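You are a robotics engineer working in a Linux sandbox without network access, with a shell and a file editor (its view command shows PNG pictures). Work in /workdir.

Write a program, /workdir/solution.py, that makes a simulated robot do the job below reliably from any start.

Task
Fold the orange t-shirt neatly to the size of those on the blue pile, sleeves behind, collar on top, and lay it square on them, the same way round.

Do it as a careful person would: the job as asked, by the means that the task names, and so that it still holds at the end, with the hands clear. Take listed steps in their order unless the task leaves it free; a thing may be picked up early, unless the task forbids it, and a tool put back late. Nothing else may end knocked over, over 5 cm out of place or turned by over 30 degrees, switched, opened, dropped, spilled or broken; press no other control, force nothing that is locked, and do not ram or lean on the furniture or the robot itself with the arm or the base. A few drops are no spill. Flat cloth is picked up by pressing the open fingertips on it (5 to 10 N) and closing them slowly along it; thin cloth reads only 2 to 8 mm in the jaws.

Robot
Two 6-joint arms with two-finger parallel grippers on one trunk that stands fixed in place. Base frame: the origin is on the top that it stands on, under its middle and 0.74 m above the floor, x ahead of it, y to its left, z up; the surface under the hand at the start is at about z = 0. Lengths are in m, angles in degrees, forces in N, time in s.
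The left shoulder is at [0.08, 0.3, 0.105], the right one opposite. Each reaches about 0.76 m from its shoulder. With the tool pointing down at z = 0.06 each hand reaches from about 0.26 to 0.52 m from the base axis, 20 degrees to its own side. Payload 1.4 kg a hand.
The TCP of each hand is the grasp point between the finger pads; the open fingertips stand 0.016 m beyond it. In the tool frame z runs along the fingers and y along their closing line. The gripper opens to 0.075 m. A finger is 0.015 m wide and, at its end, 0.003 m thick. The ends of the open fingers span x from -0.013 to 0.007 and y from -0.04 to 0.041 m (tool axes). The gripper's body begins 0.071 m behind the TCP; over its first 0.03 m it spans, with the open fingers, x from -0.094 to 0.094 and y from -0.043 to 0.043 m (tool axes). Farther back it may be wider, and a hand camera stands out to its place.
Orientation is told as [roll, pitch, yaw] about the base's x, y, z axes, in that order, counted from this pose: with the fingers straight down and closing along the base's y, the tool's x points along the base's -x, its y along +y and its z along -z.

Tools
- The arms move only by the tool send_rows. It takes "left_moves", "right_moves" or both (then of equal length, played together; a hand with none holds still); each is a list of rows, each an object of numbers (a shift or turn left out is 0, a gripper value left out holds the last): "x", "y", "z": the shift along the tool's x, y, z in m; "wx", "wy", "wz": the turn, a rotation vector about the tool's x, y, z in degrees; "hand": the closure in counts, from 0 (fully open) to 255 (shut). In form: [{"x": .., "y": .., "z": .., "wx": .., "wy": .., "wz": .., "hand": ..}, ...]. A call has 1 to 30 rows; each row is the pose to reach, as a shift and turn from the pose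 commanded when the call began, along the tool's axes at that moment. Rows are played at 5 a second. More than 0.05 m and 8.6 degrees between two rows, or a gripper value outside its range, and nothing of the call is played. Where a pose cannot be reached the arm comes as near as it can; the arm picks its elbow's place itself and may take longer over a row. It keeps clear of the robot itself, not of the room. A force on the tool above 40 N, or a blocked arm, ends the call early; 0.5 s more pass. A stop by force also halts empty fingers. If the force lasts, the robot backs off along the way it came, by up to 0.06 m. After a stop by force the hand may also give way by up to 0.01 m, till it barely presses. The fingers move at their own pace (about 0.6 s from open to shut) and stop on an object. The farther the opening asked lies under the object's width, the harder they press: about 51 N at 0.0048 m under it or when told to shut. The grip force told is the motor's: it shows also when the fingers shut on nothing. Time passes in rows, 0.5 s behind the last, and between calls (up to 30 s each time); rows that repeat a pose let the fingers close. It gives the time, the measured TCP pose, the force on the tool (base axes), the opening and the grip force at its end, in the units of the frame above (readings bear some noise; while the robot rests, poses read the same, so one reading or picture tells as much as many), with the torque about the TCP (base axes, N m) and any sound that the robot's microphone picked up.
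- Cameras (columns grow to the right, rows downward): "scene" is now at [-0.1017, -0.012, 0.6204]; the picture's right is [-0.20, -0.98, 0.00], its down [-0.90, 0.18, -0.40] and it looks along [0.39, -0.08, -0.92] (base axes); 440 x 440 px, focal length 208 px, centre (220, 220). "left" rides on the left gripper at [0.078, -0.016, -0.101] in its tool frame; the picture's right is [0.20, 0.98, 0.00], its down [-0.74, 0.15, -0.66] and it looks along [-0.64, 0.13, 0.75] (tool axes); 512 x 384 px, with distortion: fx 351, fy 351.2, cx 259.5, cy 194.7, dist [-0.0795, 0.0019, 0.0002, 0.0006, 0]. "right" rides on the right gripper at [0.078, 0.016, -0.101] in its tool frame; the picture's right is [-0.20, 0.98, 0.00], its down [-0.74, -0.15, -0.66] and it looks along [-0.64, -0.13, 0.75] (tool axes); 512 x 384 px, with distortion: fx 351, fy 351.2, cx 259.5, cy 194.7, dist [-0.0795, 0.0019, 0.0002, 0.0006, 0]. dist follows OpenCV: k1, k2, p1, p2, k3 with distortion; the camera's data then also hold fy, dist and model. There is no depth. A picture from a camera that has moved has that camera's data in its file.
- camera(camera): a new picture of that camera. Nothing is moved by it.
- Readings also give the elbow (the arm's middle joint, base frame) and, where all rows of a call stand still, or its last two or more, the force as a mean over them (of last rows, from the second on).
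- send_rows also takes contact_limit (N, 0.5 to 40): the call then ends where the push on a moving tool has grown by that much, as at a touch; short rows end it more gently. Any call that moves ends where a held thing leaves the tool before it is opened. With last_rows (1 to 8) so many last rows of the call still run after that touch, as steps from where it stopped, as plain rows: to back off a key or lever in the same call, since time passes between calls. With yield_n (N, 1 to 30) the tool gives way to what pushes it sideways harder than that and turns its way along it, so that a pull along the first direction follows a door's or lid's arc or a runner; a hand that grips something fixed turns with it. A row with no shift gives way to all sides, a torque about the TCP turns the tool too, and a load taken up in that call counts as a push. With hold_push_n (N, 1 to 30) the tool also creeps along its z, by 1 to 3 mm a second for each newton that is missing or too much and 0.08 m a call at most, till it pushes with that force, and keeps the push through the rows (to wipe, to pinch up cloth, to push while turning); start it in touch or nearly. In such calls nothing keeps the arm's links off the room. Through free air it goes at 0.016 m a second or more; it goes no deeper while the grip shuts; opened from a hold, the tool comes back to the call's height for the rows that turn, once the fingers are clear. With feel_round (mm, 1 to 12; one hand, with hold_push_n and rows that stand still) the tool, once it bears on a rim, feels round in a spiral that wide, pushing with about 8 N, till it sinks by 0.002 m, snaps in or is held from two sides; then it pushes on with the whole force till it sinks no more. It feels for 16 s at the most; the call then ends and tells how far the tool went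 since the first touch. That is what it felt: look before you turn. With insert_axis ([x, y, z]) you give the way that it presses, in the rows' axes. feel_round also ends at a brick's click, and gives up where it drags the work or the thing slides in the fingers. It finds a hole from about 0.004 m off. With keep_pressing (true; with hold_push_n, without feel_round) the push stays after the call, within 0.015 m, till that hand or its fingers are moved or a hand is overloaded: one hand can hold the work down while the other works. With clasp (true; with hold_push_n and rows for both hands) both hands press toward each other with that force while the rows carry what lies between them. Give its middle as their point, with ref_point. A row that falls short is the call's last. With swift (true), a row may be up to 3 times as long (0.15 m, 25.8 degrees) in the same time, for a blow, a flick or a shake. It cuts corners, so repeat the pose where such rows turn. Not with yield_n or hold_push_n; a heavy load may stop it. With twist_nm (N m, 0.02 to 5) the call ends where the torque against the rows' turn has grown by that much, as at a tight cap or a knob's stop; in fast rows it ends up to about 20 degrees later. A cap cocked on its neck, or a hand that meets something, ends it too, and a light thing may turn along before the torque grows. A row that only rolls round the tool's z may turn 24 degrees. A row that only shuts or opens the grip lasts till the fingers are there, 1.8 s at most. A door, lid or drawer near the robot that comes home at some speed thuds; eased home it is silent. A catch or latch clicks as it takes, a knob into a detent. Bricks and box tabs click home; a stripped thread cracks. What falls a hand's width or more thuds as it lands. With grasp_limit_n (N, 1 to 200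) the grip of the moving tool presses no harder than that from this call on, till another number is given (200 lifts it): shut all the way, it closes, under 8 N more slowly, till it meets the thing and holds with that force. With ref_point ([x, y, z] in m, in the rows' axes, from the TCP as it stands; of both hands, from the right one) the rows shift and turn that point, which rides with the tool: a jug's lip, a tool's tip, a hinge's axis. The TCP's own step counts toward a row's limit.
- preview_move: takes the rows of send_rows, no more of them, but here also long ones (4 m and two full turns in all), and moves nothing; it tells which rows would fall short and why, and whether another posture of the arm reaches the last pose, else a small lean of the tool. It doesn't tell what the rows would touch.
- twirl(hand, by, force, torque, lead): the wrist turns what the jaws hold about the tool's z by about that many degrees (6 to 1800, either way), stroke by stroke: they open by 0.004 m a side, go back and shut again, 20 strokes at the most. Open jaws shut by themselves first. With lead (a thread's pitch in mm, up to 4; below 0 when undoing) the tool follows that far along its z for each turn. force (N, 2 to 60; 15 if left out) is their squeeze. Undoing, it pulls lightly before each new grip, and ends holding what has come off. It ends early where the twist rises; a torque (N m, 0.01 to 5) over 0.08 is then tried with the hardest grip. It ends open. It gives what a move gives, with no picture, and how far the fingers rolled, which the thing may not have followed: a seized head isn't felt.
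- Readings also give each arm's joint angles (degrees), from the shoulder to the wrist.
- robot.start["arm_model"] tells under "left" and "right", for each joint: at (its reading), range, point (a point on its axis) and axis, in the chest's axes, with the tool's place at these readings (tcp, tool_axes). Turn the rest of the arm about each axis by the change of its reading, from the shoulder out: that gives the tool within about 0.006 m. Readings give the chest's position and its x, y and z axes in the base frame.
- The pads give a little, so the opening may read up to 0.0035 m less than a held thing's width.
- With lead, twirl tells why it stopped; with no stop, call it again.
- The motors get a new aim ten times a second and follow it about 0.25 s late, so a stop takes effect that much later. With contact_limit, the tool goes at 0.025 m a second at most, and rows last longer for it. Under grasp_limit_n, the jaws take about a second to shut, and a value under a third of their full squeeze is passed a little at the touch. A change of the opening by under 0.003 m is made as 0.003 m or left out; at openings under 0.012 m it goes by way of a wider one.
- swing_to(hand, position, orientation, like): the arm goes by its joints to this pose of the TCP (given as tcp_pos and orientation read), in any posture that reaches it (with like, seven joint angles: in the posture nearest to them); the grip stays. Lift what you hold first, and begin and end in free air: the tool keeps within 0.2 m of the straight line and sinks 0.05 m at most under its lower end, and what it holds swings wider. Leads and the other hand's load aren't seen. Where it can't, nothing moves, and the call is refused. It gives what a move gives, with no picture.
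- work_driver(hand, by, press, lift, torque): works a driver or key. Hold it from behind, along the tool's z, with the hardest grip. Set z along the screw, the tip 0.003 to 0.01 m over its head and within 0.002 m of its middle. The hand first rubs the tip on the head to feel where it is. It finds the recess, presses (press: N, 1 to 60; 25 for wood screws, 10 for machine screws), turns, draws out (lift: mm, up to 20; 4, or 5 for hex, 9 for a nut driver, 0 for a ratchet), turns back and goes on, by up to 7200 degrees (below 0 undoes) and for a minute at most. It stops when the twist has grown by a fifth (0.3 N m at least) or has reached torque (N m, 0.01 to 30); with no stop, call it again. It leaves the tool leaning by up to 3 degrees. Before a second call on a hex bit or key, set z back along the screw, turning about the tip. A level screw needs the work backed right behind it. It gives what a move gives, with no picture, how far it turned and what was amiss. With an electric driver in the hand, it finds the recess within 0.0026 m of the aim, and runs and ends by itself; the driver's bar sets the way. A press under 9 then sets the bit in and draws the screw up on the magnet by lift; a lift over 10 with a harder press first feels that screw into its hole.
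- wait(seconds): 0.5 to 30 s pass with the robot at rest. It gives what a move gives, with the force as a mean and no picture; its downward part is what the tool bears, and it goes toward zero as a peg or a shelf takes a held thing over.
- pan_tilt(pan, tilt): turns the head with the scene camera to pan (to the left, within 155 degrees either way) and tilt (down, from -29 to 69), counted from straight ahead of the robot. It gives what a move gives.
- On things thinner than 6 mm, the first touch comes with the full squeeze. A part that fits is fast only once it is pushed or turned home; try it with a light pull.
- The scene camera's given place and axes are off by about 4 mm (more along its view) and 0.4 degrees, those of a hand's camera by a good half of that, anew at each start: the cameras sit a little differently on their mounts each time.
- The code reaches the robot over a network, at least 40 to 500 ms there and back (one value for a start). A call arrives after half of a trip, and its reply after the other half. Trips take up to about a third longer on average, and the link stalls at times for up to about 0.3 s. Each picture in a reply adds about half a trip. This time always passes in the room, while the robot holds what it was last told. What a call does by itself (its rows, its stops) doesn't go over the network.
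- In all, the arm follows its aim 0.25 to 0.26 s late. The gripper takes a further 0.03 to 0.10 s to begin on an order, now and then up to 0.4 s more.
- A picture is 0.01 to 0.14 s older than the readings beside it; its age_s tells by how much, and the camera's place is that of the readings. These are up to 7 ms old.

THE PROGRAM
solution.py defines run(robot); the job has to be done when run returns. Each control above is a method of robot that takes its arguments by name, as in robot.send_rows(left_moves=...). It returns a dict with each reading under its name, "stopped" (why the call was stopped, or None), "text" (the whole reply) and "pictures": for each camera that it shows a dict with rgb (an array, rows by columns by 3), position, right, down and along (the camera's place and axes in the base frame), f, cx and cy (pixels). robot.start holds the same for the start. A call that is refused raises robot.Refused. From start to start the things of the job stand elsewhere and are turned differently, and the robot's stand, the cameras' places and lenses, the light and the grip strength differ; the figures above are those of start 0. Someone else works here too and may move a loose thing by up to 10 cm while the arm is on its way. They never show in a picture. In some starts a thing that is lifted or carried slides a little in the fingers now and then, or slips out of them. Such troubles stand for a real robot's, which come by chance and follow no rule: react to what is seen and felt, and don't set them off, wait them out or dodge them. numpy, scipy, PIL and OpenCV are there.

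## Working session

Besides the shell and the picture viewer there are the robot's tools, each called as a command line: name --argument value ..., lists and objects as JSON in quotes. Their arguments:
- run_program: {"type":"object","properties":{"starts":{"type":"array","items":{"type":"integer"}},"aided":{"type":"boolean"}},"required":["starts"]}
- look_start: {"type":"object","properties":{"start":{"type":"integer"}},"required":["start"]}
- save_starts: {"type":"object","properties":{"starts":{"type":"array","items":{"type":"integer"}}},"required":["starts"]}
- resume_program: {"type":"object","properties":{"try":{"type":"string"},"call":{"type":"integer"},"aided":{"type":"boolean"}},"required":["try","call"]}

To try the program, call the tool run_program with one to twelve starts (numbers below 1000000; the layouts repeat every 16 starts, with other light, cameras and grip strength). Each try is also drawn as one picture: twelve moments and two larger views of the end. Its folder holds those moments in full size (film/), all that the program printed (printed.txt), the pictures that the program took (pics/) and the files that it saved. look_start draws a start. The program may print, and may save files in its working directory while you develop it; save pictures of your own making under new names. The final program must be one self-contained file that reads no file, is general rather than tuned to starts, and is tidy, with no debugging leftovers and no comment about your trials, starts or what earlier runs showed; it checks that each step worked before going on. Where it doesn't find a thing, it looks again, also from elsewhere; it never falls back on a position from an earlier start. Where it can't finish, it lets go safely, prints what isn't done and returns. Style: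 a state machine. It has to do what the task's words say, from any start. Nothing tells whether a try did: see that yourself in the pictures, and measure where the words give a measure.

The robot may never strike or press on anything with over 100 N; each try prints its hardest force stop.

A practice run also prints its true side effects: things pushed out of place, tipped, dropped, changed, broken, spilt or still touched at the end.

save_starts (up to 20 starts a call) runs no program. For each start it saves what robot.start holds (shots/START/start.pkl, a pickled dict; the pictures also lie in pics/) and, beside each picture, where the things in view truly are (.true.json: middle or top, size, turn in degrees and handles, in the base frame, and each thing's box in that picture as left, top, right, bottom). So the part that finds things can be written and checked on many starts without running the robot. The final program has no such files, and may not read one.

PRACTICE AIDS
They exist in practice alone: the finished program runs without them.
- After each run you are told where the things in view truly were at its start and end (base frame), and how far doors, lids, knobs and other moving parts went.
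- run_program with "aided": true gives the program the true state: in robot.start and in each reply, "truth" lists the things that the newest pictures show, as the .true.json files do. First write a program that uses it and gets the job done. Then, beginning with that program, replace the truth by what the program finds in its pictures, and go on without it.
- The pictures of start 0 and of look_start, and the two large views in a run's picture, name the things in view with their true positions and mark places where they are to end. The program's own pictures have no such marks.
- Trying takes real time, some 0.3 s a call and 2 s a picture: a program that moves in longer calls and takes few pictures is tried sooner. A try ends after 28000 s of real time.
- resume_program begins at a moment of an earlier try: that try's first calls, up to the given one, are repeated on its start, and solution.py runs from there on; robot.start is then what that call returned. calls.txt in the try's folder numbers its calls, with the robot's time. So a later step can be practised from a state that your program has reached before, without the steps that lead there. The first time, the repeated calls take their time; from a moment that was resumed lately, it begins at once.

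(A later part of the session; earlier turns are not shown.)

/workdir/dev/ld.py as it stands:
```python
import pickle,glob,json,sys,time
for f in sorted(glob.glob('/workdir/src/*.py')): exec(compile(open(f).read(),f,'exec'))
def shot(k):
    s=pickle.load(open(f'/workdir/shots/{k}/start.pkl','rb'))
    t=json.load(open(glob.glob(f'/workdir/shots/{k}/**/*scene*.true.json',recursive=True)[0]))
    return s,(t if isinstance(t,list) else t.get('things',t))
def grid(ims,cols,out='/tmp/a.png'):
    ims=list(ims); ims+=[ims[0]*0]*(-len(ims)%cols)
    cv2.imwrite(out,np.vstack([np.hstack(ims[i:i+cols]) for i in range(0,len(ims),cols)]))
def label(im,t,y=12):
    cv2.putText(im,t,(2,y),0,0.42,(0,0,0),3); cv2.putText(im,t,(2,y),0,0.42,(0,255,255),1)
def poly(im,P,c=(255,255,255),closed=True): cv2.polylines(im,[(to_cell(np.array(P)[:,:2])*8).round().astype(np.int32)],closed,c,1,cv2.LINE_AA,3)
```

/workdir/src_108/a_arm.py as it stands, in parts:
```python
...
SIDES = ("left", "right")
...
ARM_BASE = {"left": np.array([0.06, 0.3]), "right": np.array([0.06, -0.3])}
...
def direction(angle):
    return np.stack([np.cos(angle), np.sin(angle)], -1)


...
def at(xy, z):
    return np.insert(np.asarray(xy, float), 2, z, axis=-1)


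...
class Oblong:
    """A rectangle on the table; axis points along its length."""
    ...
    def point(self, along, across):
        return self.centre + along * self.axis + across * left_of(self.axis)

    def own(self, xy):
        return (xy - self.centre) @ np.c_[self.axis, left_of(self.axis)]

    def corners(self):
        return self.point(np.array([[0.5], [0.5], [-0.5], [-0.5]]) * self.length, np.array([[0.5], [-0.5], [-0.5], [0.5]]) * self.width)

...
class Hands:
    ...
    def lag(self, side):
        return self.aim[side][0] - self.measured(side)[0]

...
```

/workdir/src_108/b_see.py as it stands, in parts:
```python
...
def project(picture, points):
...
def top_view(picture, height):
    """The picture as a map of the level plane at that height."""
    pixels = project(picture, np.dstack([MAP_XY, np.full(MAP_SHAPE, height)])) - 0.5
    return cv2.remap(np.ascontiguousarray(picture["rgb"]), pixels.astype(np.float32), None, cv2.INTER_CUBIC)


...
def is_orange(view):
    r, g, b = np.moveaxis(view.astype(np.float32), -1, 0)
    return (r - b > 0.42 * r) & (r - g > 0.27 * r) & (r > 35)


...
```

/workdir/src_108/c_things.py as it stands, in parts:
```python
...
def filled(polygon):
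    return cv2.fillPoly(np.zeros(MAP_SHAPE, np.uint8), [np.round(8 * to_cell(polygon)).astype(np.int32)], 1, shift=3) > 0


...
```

View /tmp/a.png

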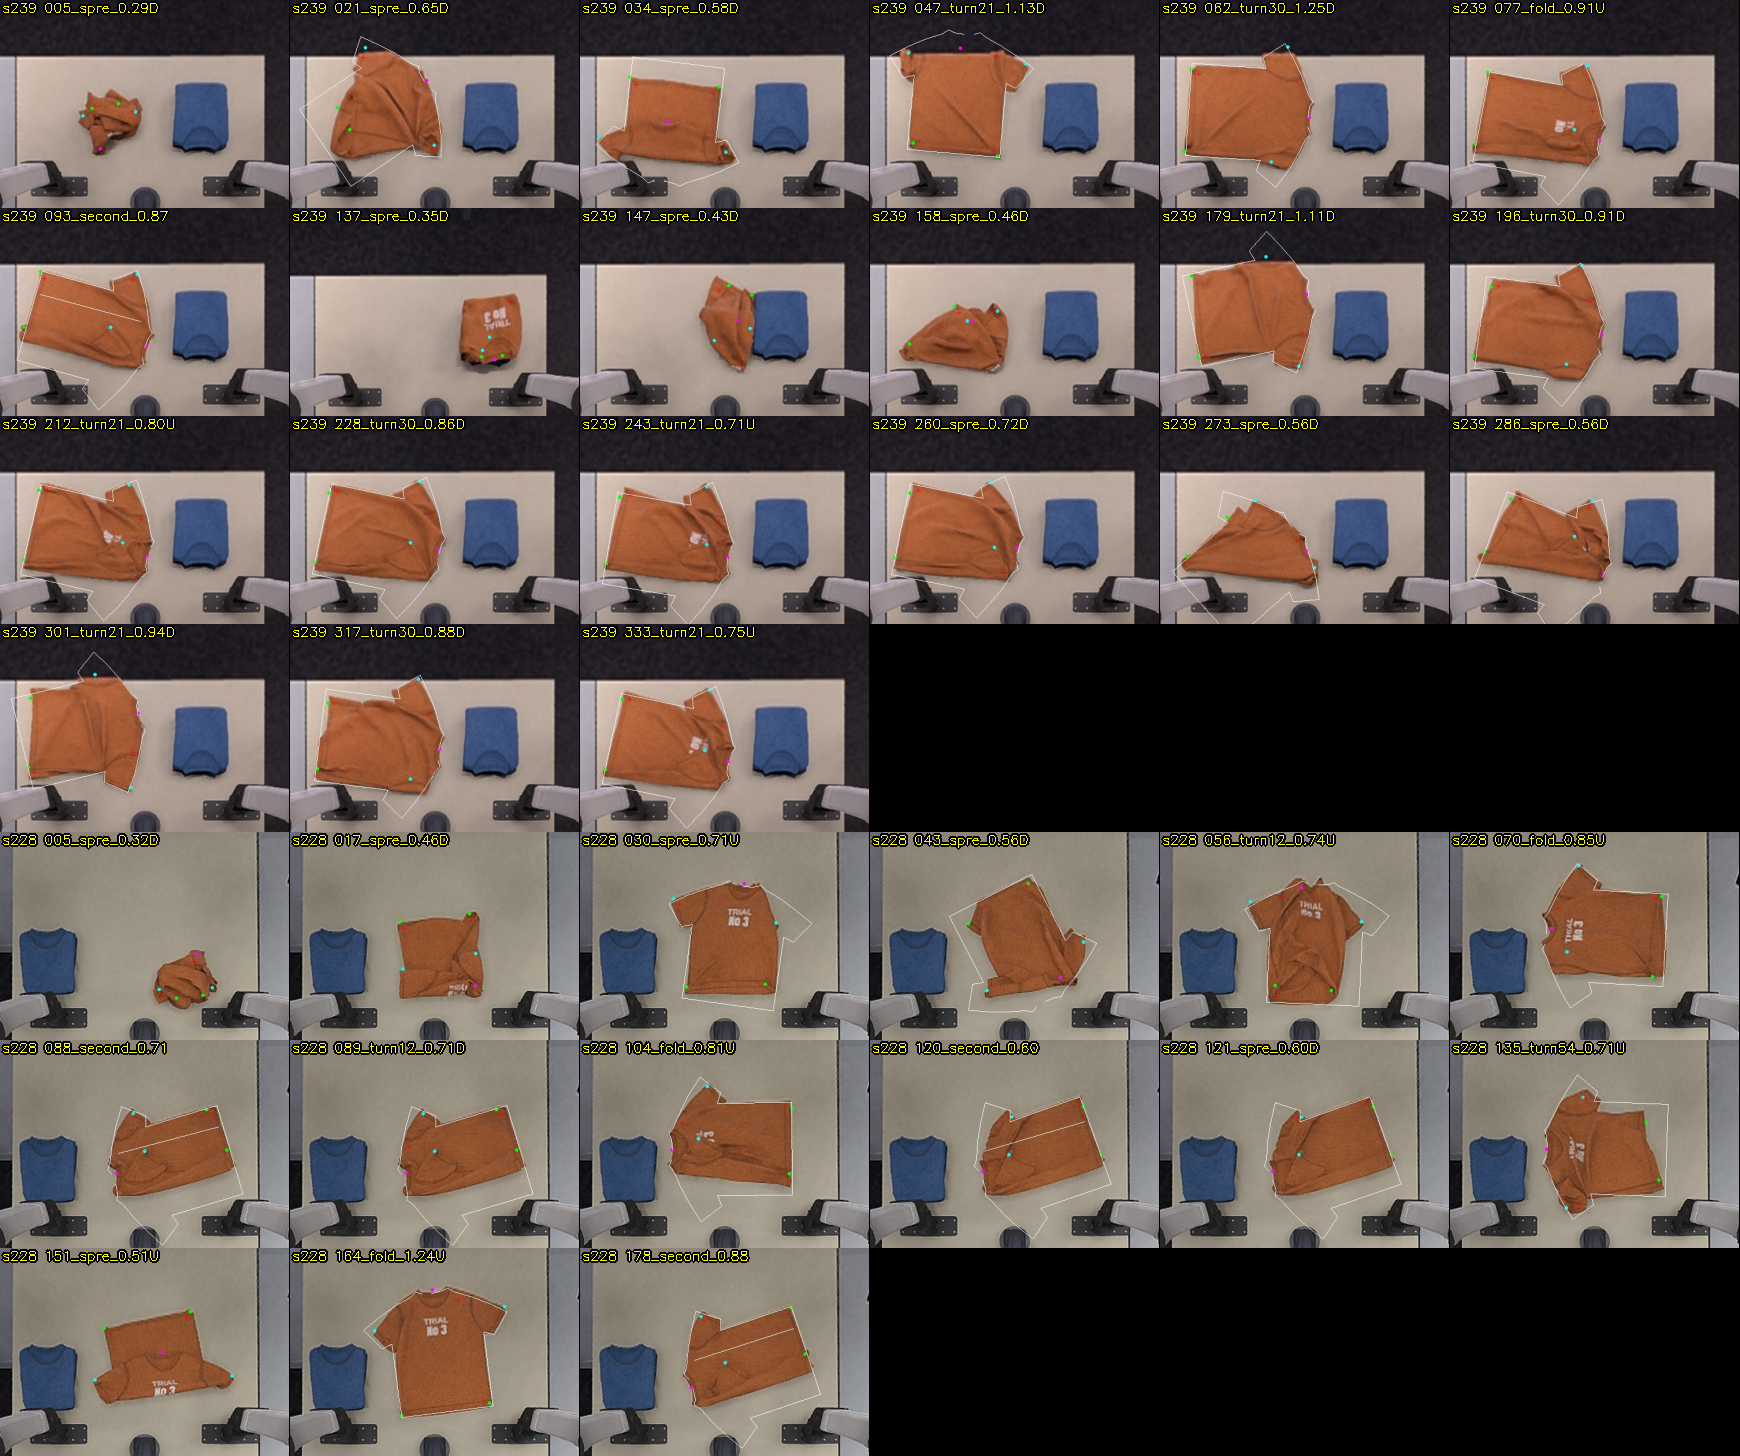

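```bash
cd /workdir; python3 - <<'E'
exec(open('/workdir/dev/ld.py').read())
d='runs/108_start235'; ims=[]
for n in (208,217,219,221,225,442,451,454):
    c=pickle.load(open(d+'/cam%03d.pkl'%n,'rb')); p=c['pic']; im=np.ascontiguousarray(p['rgb'][...,::-1])
    o=project(p,np.array([0.56,0.03,0.05])).astype(int); S=75
    a=cv2.resize(im[o[1]-S:o[1]+S,o[0]-S:o[0]+S],None,fx=2.9,fy=2.9,interpolation=cv2.INTER_CUBIC)
    t=[x for x in c['truth'] if 'orange' in x['name']]
    if t:
        for q in t[0]['corners']: cv2.circle(a,((project(p,np.array(q))-o+S)*2.9).astype(int).tolist(),3,(0,255,0),-1)
    P=Oblong((0.587,0.073),direction(np.radians(-105)),.229,.189)
    cv2.polylines(a,[((project(p,at(P.corners(),0.05))-o+S)*2.9).astype(np.int32)],True,(255,255,255),1)
    label(a,str(n)); ims.append(a)
grid(ims,4)
E
grep -n "" runs/108_start235/log.txt | sed -n '/#208 t349 CARRY 0/,/#225 t388 PACKET/p' | cut -c1-190 | sed 's/ oc .*//'; grep "pile \[" runs/108_start235/log.txt | head -1
```

```text
405:#208 t349 CARRY 0 [ 0.339 -0.124] 102.0 z [0.1   0.22  0.005 0.15 ] cost 0.8 (carry 0.8, as is 0.8) tilts [8, 35] tries 0
406:#208 t349 STATE carry
407:  209 send_rows t357.3 w1730 L [0.3932, -0.0077, 0.0802] F[0.8, -1.3, -0.2] w0.0552 g0 R [0.2393, -0.0369, 0.0801] F[0.9, 3.6, 3.3] w0.0552 g0 n=5
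408:  210 send_rows t358.3 w1733 L [0.3968, -0.0088, 0.0458] F[8.9, -8.1, 1.6] w0.0552 g0 R [0.2385, -0.0352, 0.0442] F[-0.1, 0.4, 2.6] w0.0549 g0 n=2
409:  211 camera t358.3 w1734 left
410:#211 t358 shift left [-0.002  0.006] fit 0.90 lag [-0.0006  0.0022 -0.002 ] tilt 9
411:  212 camera t358.3 w1736 right
412:#212 t358 shift right [-0.006  0.03 ] fit 0.80 lag [-0.0007 -0.0037 -0.0036] tilt 36
413:  213 send_rows t360.1 w1747 L [0.3933, -0.0005, 0.0217] F[7.5, -7.1, 7.1] w0.0549 g0 R [0.2456, 0.0144, 0.0407] F[-0.4, -2.3, 12.6] w0.0549 g0 n=5
414:#213 t360 touch {'left': ([0.0008, 0.001, -0.0139], 7.1), 'right': ([-0.0151, -0.0264, -0.0373], 12.6)}
415:  214 send_rows t362.7 w1767 L [0.3813, -0.022, 0.0374] F[-7.6, 7.6, -2.9] w0.0081 g6 R [0.2516, -0.0226, 0.0399] F[0.0, 1.8, -1.1] w0.0075 g16 n=10
416:#214 t363 held {'left': 0.0081, 'right': 0.0075}
417:  215 send_rows t370.1 w1815 L [0.6365, 0.0149, 0.1664] F[16.4, -1.5, 1.4] w0.0054 g53 R [0.508, 0.0614, 0.1783] F[4.0, -0.6, -0.9] w0.0069 g14 n=30
418:  216 send_rows t372.0 w1830 L [0.6804, 0.1413, 0.0872] F[16.2, 0.3, -1.6] w0.0054 g52 R [0.5456, 0.184, 0.1021] F[10.1, 7.7, 1.7] w0.0069 g13 n=7
419:  217 camera t372.0 w1831 scene
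420:#217 t372 SEEN [0.013 0.036] -14
421:#217 t372 TRUE mid [ 0.01  -0.001] turn -11 size 0.176 x 0.182 neck [-0.092  0.034] top 0.098 pile [0.594, 0.073] 167.0
422:  218 send_rows t376.2 w1862 L [0.7073, 0.1383, 0.0926] F[-17.1, 0.0, -0.7] w0.0054 g52 R [0.5683, 0.1701, 0.1069] F[-2.9, -6.9, 0.9] w0.0066 g12 n=13
423:  219 camera t376.2 w1863 scene
424:#219 t376 SEEN [0.025 0.024] -13
425:#219 t376 TRUE mid [ 0.008 -0.007] turn -6 size 0.153 x 0.207 neck [-0.085  0.011] top 0.103 pile [0.594, 0.073] 167.0
426:  220 send_rows t379.8 w1889 L [0.7244, 0.1443, 0.0953] F[-9.2, 0.1, 0.4] w0.0051 g52 R [0.5794, 0.1626, 0.1115] F[4.7, 1.9, 2.3] w0.0066 g12 n=10
427:  221 camera t379.8 w1890 scene
428:#221 t380 SEEN [0.007 0.024] -13
429:#221 t380 TRUE mid [ 0.021 -0.043] turn -15 size 0.164 x 0.193 neck [-0.082 -0.018] top 0.105 pile [0.594, 0.073] 167.0
430:  222 send_rows t384.0 w1922 L [0.7365, 0.1501, 0.0874] F[-19.2, -0.3, 0.7] w0.0051 g52 R [0.5969, 0.1568, 0.1179] F[-3.8, -8.8, -1.0] w0.0066 g12 n=12
431:  223 send_rows t385.9 w1934 L [0.7315, 0.1969, 0.1283] F[2.1, -0.2, 0.1] w0.0603 g0 R [0.5519, 0.1525, 0.1586] F[4.0, 4.3, 2.0] w0.0597 g0 n=4
432:#223 t386 STATE inspect
433:  224 send_rows t387.8 w1936 L [0.3856, 0.3079, 0.3487] F[-2.1, -0.9, -2.1] w0.0750 g0 R [0.3889, -0.3127, 0.3432] F[-1.3, 1.8, -5.3] w0.0747 g0 n=6
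434:  225 camera t387.8 w1936 scene
435:#225 t388 PACKET 0.200 x 0.168 fill 0.70 over 0.015 print False miss 0.035 off [ 0.02  -0.024] turn 0
#5 t5 pile [0.597 0.063] -108.0 0.229 0.189 0.7 {'left': np.float64(0.362), 'right': np.float64(0.44600000000000006)} {'left': np.float64(0.472), 'right': np.float64(0.43600000000000005)}
```

View /tmp/a.png

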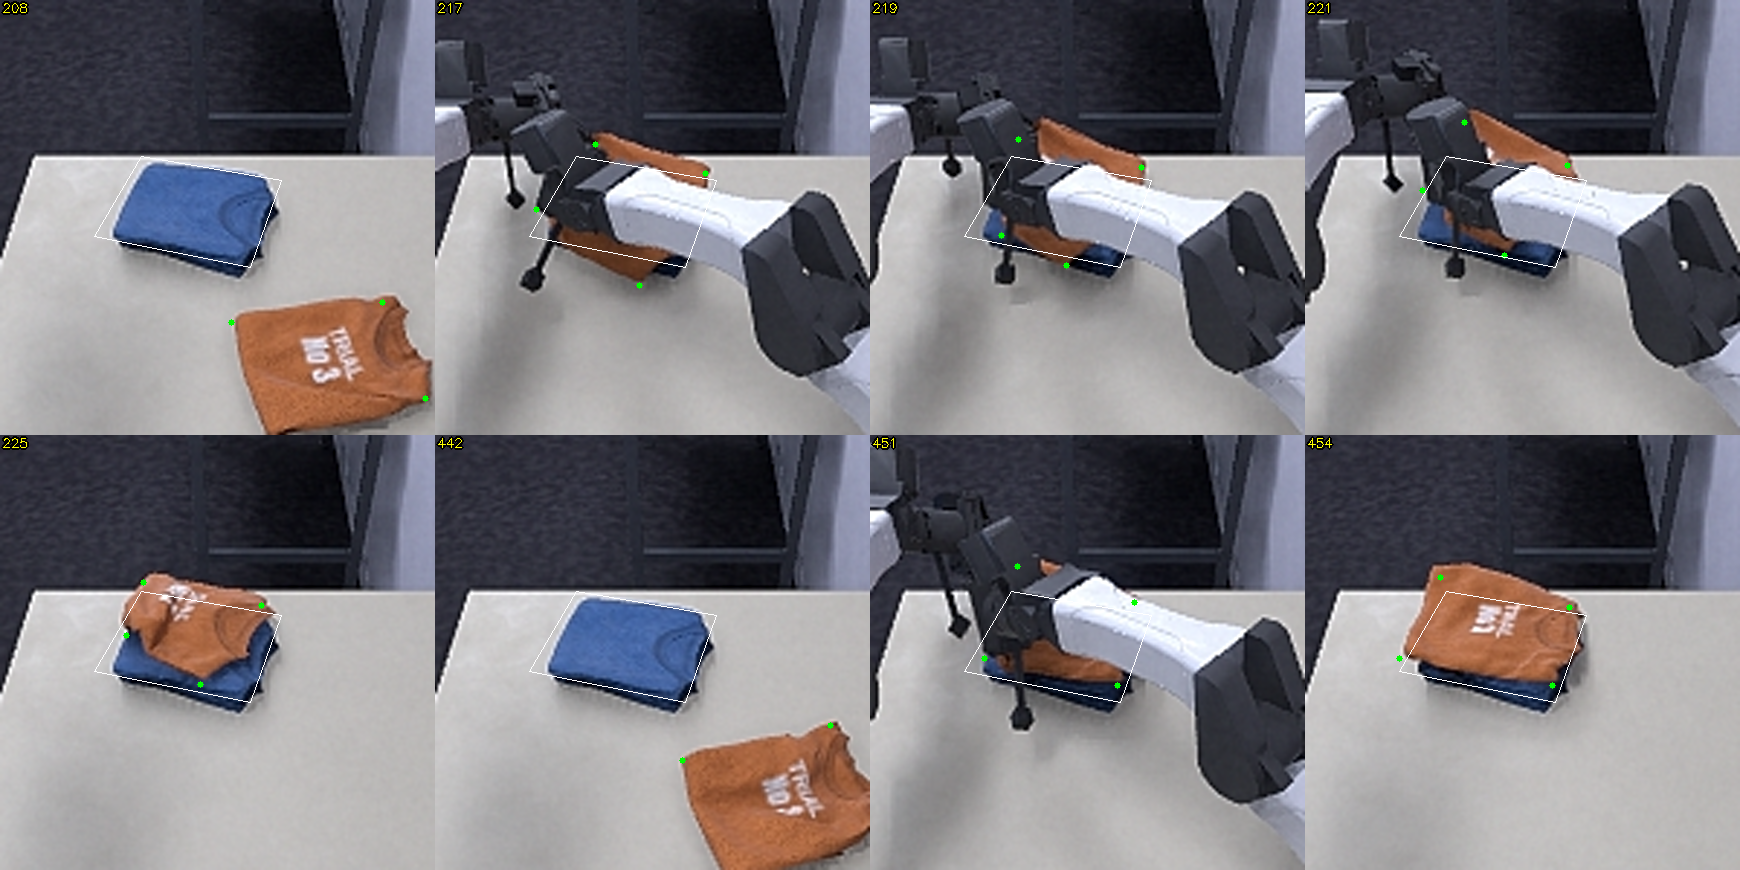

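```bash
cd /workdir; cat > dev/land.py <<'E'
exec(open('/workdir/dev/ld.py').read()); import re,os
for d in sorted(glob.glob('/workdir/runs/10[68]_*')):
    L=open(d+'/log.txt').read().split('\n'); P=None; sh=[]; first=False; st=''
    for l in L:
        m=re.search(r' pile \[\s*(\S+)\s+(\S+?)\s*\] (\S+) (\S+) (\S+)',l)
        if m and 'TRUE' not in l: v=[float(x) for x in m.groups()]; P=Oblong(v[:2],-direction(np.radians(v[2])),.229,.189)
        if 'STATE carry' in l: sh=[]; first=True; lag=[]
        m=re.search(r'shift (left|right) \[\s*(\S+)\s+(\S+?)\s*\].*tilt (\d+)',l)
        if m: sh.append((np.array([float(m[2]),float(m[3])]),int(m[4])))
        if ' touch ' in l and first: lag=eval(l.split('touch ')[1])
        if ' SEEN ' in l and first:
            first=False; n=int(l[1:].split()[0]); c=pickle.load(open(d+'/cam%03d.pkl'%n,'rb')); t=[x for x in c['truth'] if 'orange' in x['name']]
            v=top_view(c['pic'],0.057); vis=is_orange(v)[filled(P.corners())].mean()
            if not t: print(d[-12:],'vis %.2f'%vis); continue
            C=P.own(np.array(t[0]['corners'])[:,:2]); C=C[np.argsort(-C[:,0])[:2]]
            s=1 if np.linalg.norm(P.point(.08,.07)-ARM_BASE['left'])-np.linalg.norm(P.point(.08,.07)-ARM_BASE['right'])<np.linalg.norm(P.point(.08,-.07)-ARM_BASE['left'])-np.linalg.norm(P.point(.08,-.07)-ARM_BASE['right']) else -1
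            C=C[np.argsort(-s*C[:,1])]
            f=lambda v:'(%4.0f %4.0f)'%tuple(1000*v)
            print(d[-12:],'L%2d'%(int(d[-3:])%16),'vis %.2f'%vis,*['| %s shift %s tilt %2d corner %s lagxy %2.0f'%(h,f(P.own(P.centre+sh[k][0])),sh[k][1],f(C[k]-[0.095+(0.012 if '108' in d else 0)-0.012,(s,-s)[k]*0.09]),1000*np.hypot(*lag.get(SIDES[k],([0,0],))[0][:2])) for k,h in enumerate('LR')],l.split('SEEN')[1])
E
python3 dev/land.py; grep -n "" runs/108_start235/log.txt | sed -n '/#442 t747 CARRY 0/,/#454 t772 PACKET/p' | cut -c1-190 | sed 's/ oc .*//'
```

```text
106_start208 L 0 vis 0.22 | L shift ( -29   14) tilt 10 corner ( -68   17) lagxy 16 | R shift (   2   11) tilt 13 corner ( -15   -9) lagxy 13  [-0.035  0.009] 24
106_start209 L 1 vis 0.77 | L shift (   6    3) tilt 26 corner ( -14   -9) lagxy  2 | R shift (  14  -10) tilt 22 corner ( -10    2) lagxy  1  [-0.013 -0.002] -0
106_start209 L 1 vis 0.86 | L shift (   4    3) tilt 22 corner ( -10   -6) lagxy  4 | R shift (  13   -8) tilt 17 corner (  -5   -1) lagxy  2  [-0.003  0.   ] 0
106_start211 L 3 vis 0.77 | L shift (  -2   -0) tilt 13 corner ( -22   11) lagxy  2 | R shift (  -4   12) tilt 16 corner ( -15    6) lagxy  3  [-0.018  0.005] 2
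106_start212 L 4 vis 0.39 | L shift (  -2    0) tilt 26 corner (  -0   26) lagxy  1 | R shift (  10  -10) tilt  9 corner (  -9  -30) lagxy  0  [-0.002 -0.004] 3
106_start212 L 4 vis 0.45 | L shift (   0    0) tilt  9 corner (   9   23) lagxy  3 | R shift (  10  -18) tilt 31 corner (  -9  -28) lagxy  2  [ 0.001 -0.002] -0
106_start214 L 6 vis 0.80 | L shift (   2   -4) tilt 17 corner (  -6  -17) lagxy  2 | R shift (  -1   -3) tilt 17 corner ( -17  -12) lagxy  0  [-0.014 -0.007] -5
106_start215 L 7 vis 0.64 | L shift ( -14  -23) tilt 38 corner ( -30   -6) lagxy  4 | R shift (  -2    4) tilt 10 corner ( -14   -6) lagxy  2  [-0.02   0.006] -14
106_start215 L 7 vis 0.82 | L shift (  -7  -11) tilt 38 corner ( -19    1) lagxy  1 | R shift (  -2    2) tilt 10 corner ( -20  -14) lagxy  2  [-0.012  0.   ] -1
106_start216 L 8 vis 0.74 | L shift (  -7   -8) tilt 41 corner ( -35   13) lagxy  0 | R shift (  -4    6) tilt 11 corner ( -32  -13) lagxy  5  [-0.021 -0.003] -4
106_start219 L11 vis 0.14 | L shift (   7   -2) tilt 22 corner ( -26    1) lagxy  1 | R shift (  20   17) tilt 13 corner (  11   16) lagxy  1  [0.017 0.034] -5
106_start219 L11 vis 0.19 | L shift (   6   -6) tilt  9 corner (  -3   -8) lagxy  2 | R shift (  27    8) tilt 31 corner (   1   -0) lagxy  3  [ 0.038 -0.028] 14
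106_start220 L12 vis 0.40 | L shift (   7    7) tilt 17 corner (   8   32) lagxy  1 | R shift (  16  -20) tilt  8 corner ( -13  -17) lagxy  1  [-0.001 -0.013] 11
106_start220 L12 vis 0.35 | L shift (   5    7) tilt 22 corner (   5   31) lagxy  2 | R shift (  12  -19) tilt 13 corner ( -37    2) lagxy  2  [-0.015 -0.009] -8
106_start221 L13 vis 0.72 | L shift (  -7   -2) tilt 26 corner (  30   -8) lagxy  1 | R shift (   4    5) tilt 17 corner (  -9   11) lagxy  2  [0.002 0.027] -8
106_start222 L14 vis 0.51 | L shift (  -7   -7) tilt  9 corner ( -23   11) lagxy  4 | R shift (  -3   -8) tilt 16 corner ( -10  -21) lagxy  4  [-0.008 -0.007] 3
106_start222 L14 vis 0.55 | L shift (  -7   -7) tilt  9 corner (  -0   26) lagxy  4 | R shift (  -5   -6) tilt 16 corner (  -5  -18) lagxy  5  [ 0.002 -0.003] -2
106_start223 L15 vis 0.67 | L shift (  -0    2) tilt 13 corner ( -17    9) lagxy  2 | R shift (  -0   12) tilt 12 corner ( -37   -1) lagxy  2  [-0.022  0.019] -6
108_start225 L 1 vis 0.83 | L shift (   5    5) tilt 24 corner ( -19    5) lagxy  3 | R shift (   1   -8) tilt 17 corner ( -12   10) lagxy  2  [-0.003  0.004] -1
108_start228 L 4 vis 0.41 | L shift (   0    2) tilt 16 corner (  -1   -8) lagxy  3 | R shift (   4   -6) tilt 17 corner (  -2   -6) lagxy 12  [0. 0.] -2
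108_start230 L 6 vis 0.85 | L shift (   4   -5) tilt 26 corner (   2    8) lagxy  8 | R shift (  -0   -9) tilt 15 corner (  -7   -7) lagxy  2  [0.002 0.011] -6
108_start231 L 7 vis 0.85 | L shift (   1  -14) tilt 41 corner (  -7   -5) lagxy  0 | R shift (   0    2) tilt  9 corner (  17   29) lagxy  1  [0. 0.] 0
108_start232 L 8 vis 0.79 | L shift (  -4   -1) tilt 36 corner ( -11    4) lagxy  2 | R shift (   4    7) tilt 10 corner (   5   20) lagxy  2  [0.007 0.011] 3
108_start232 L 8 vis 0.79 | L shift (  -9    3) tilt 36 corner ( -37   21) lagxy  1 | R shift (  -3    3) tilt  9 corner (  -0   15) lagxy  0  [0.002 0.001] 0
108_start234 L10 vis 0.85 | L shift (   0   -6) tilt 38 corner ( -26   10) lagxy  1 | R shift (  -3   10) tilt 12 corner ( -16   -3) lagxy  0  [0.004 0.005] -3
108_start235 L11 vis 0.11 | L shift (   5    4) tilt  9 corner (  27  -20) lagxy  1 | R shift (  27   15) tilt 36 corner (  -5   12) lagxy 30  [0.013 0.036] -14
108_start235 L11 vis 0.15 | L shift (   6    8) tilt 16 corner (   1   -4) lagxy  3 | R shift (  22   24) tilt  9 corner (  19    3) lagxy  1  [ 0.004 -0.004] -2
108_start236 L12 vis 0.46 | L shift (  -8    3) tilt 16 corner ( -15   -5) lagxy  0 | R shift (  -6  -15) tilt 27 corner ( -14  -10) lagxy  7  [-0.003  0.001] 1
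108_start237 L13 vis 0.79 | L shift (   5  -12) tilt 10 corner (  10  -19) lagxy  0 | R shift (  22   -9) tilt 41 corner (  13  -17) lagxy 11  [ 0.016 -0.008] -6
108_start237 L13 vis 0.81 | L shift (   1  -11) tilt  8 corner (   2  -12) lagxy  1 | R shift (  25   -1) tilt 41 corner (  19   -6) lagxy  9  [ 0.01  -0.004] -5
108_start238 L14 vis 0.38 | L shift (  -2   -4) tilt  3 corner ( -24    0) lagxy  3 | R shift (   2    2) tilt 15 corner (   7  -17) lagxy  3  [0.002 0.003] -1
108_start239 L15 vis 0.82 | L shift (  -2  -10) tilt 41 corner ( -21   -6) lagxy  4 | R shift (   2   14) tilt  9 corner (  10   36) lagxy  2  [-0.001 -0.003] 2
863:#442 t747 CARRY 0 [ 0.337 -0.146] 107.0 z [0.1   0.22  0.005 0.15 ] cost 0.8 (carry 0.8, as is 0.8) tilts [16, 9] tries 0
864:#442 t747 STATE carry
865:  443 send_rows t753.0 w3113 L [0.3701, -0.0217, 0.083] F[3.1, -0.9, 1.5] w0.0552 g0 R [0.2249, -0.072, 0.0842] F[0.5, 2.8, 2.7] w0.0552 g0 n=5 | the right forearm leant on something, up
866:  444 send_rows t754.1 w3115 L [0.3714, -0.0223, 0.0473] F[-12.9, 8.0, -2.9] w0.0552 g0 R [0.2244, -0.0722, 0.0471] F[-0.5, -0.3, 1.5] w0.0552 g0 n=2
867:  445 camera t754.1 w3116 left
868:#445 t754 shift left [-0.006  0.008] fit 0.93 lag [-0.0016  0.0009 -0.0031] tilt 16
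869:  446 camera t754.1 w3117 right
870:#446 t754 shift right [-0.016  0.028] fit 0.83 lag [ 0.0007  0.0009 -0.0032] tilt 9
871:  447 send_rows t756.0 w3124 L [0.3625, -0.0154, 0.0228] F[8.8, -4.9, 7.4] w0.0552 g0 R [0.2083, -0.0429, 0.0218] F[0.2, 2.5, 8.7] w0.0552 g0 n=5
872:#447 t756 touch {'left': ([0.0008, 0.0027, -0.0147], 7.4), 'right': ([0.0011, -0.0, -0.0139], 8.7)}
873:  448 send_rows t758.8 w3141 L [0.3668, -0.033, 0.0347] F[-2.3, 2.3, -1.8] w0.0066 g26 R [0.2299, -0.0584, 0.0352] F[-1.0, 0.7, -4.5] w0.0069 g25 n=11
874:#448 t759 held {'left': 0.0066, 'right': 0.0069}
875:  449 send_rows t765.9 w3185 L [0.6688, 0.1054, 0.1331] F[16.2, -0.8, 1.8] w0.0063 g26 R [0.52, 0.1365, 0.1377] F[-10.6, -14.3, -8.1] w0.0066 g24 n=30
876:  450 send_rows t767.3 w3193 L [0.6815, 0.1521, 0.1011] F[-17.7, 0.2, -1.6] w0.0063 g25 R [0.5298, 0.1827, 0.1022] F[-2.3, -4.6, -0.2] w0.0066 g24 n=4
877:  451 camera t767.3 w3194 scene
878:#451 t767 SEEN [ 0.004 -0.004] -2
879:#451 t767 TRUE mid [ 0.001 -0.021] turn 4 size 0.189 x 0.183 neck [-0.105 -0.047] top 0.119 pile [0.594, 0.073] 167.0
880:  452 send_rows t770.7 w3212 L [0.6674, 0.1857, 0.1431] F[-1.2, -0.7, -1.3] w0.0603 g0 R [0.4943, 0.1751, 0.1508] F[1.9, 1.2, -1.4] w0.0603 g0 n=5
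881:#452 t771 STATE inspect
882:  453 send_rows t772.5 w3213 L [0.384, 0.3115, 0.3483] F[-3.0, 2.2, -6.0] w0.0750 g0 R [0.3835, -0.3098, 0.3423] F[-0.5, 1.9, -5.5] w0.0750 g0 n=6
883:  454 camera t772.5 w3214 scene
884:#454 t772 PACKET 0.255 x 0.207 fill 0.91 over 0.013 print True miss 0.053 off [ 0.012 -0.037] turn -3
```

```bash
cd /workdir; grep -h " | " runs/10[68]_*/log.txt | grep -v "^#" | sed 's/^[^|]*| //' | sed -E 's/[0-9.]+/N/g' | sort | uniq -c | sort -rn | cut -c1-260 | head -20; echo; grep "leant" runs/10[68]_*/log.txt | sed -E 's/F\[[^]]*\] w[0-9.]+ g[0-9]+//g; s/runs.//; s/.log.txt//' | cut -c1-260
```

```text
    414 stops so far: N, the hardest at N N
      4 stopped in row N (right hand): the held thing left the tool; the commanded pose is now the measured one
      3 the right forearm leant on something, up to N N
      3 stops so far: N, the hardest at N N | stopped in row N (right hand): the force on the tool passed its limit at N N (the readings are from after the stop); the commanded pose is now the measured one
      2 stopped in row N (left hand): the held thing left the tool; the commanded pose is now the measured one
      1 stops so far: N, the hardest at N N | stopped in row N (left hand): the force on the tool passed its limit at N N (the readings are from after the stop); the commanded pose is now the measured one
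      1 right hand out of reach, approached as far as the arm can: row N (row N: the arm would meet the robot's body; short by N m and N degrees)
      1 left hand out of reach, approached as far as the arm can: row N (row N: the arm would meet the robot's body; short by N m and N degrees)

108_start235:  188 send_rows t314.5 w1617 L [0.3816, -0.0642, 0.0533]  R [0.2626, -0.1362, 0.0559]  n=9 | the right forearm leant on something, up to 8 N
108_start235:  422 send_rows t711.8 w3007 L [0.3805, -0.0589, 0.0542]  R [0.2492, -0.1334, 0.0567]  n=8 | the right forearm leant on something, up to 6 N
108_start235:  443 send_rows t753.0 w3113 L [0.3701, -0.0217, 0.083]  R [0.2249, -0.072, 0.0842]  n=5 | the right forearm leant on something, up to 5 N
```

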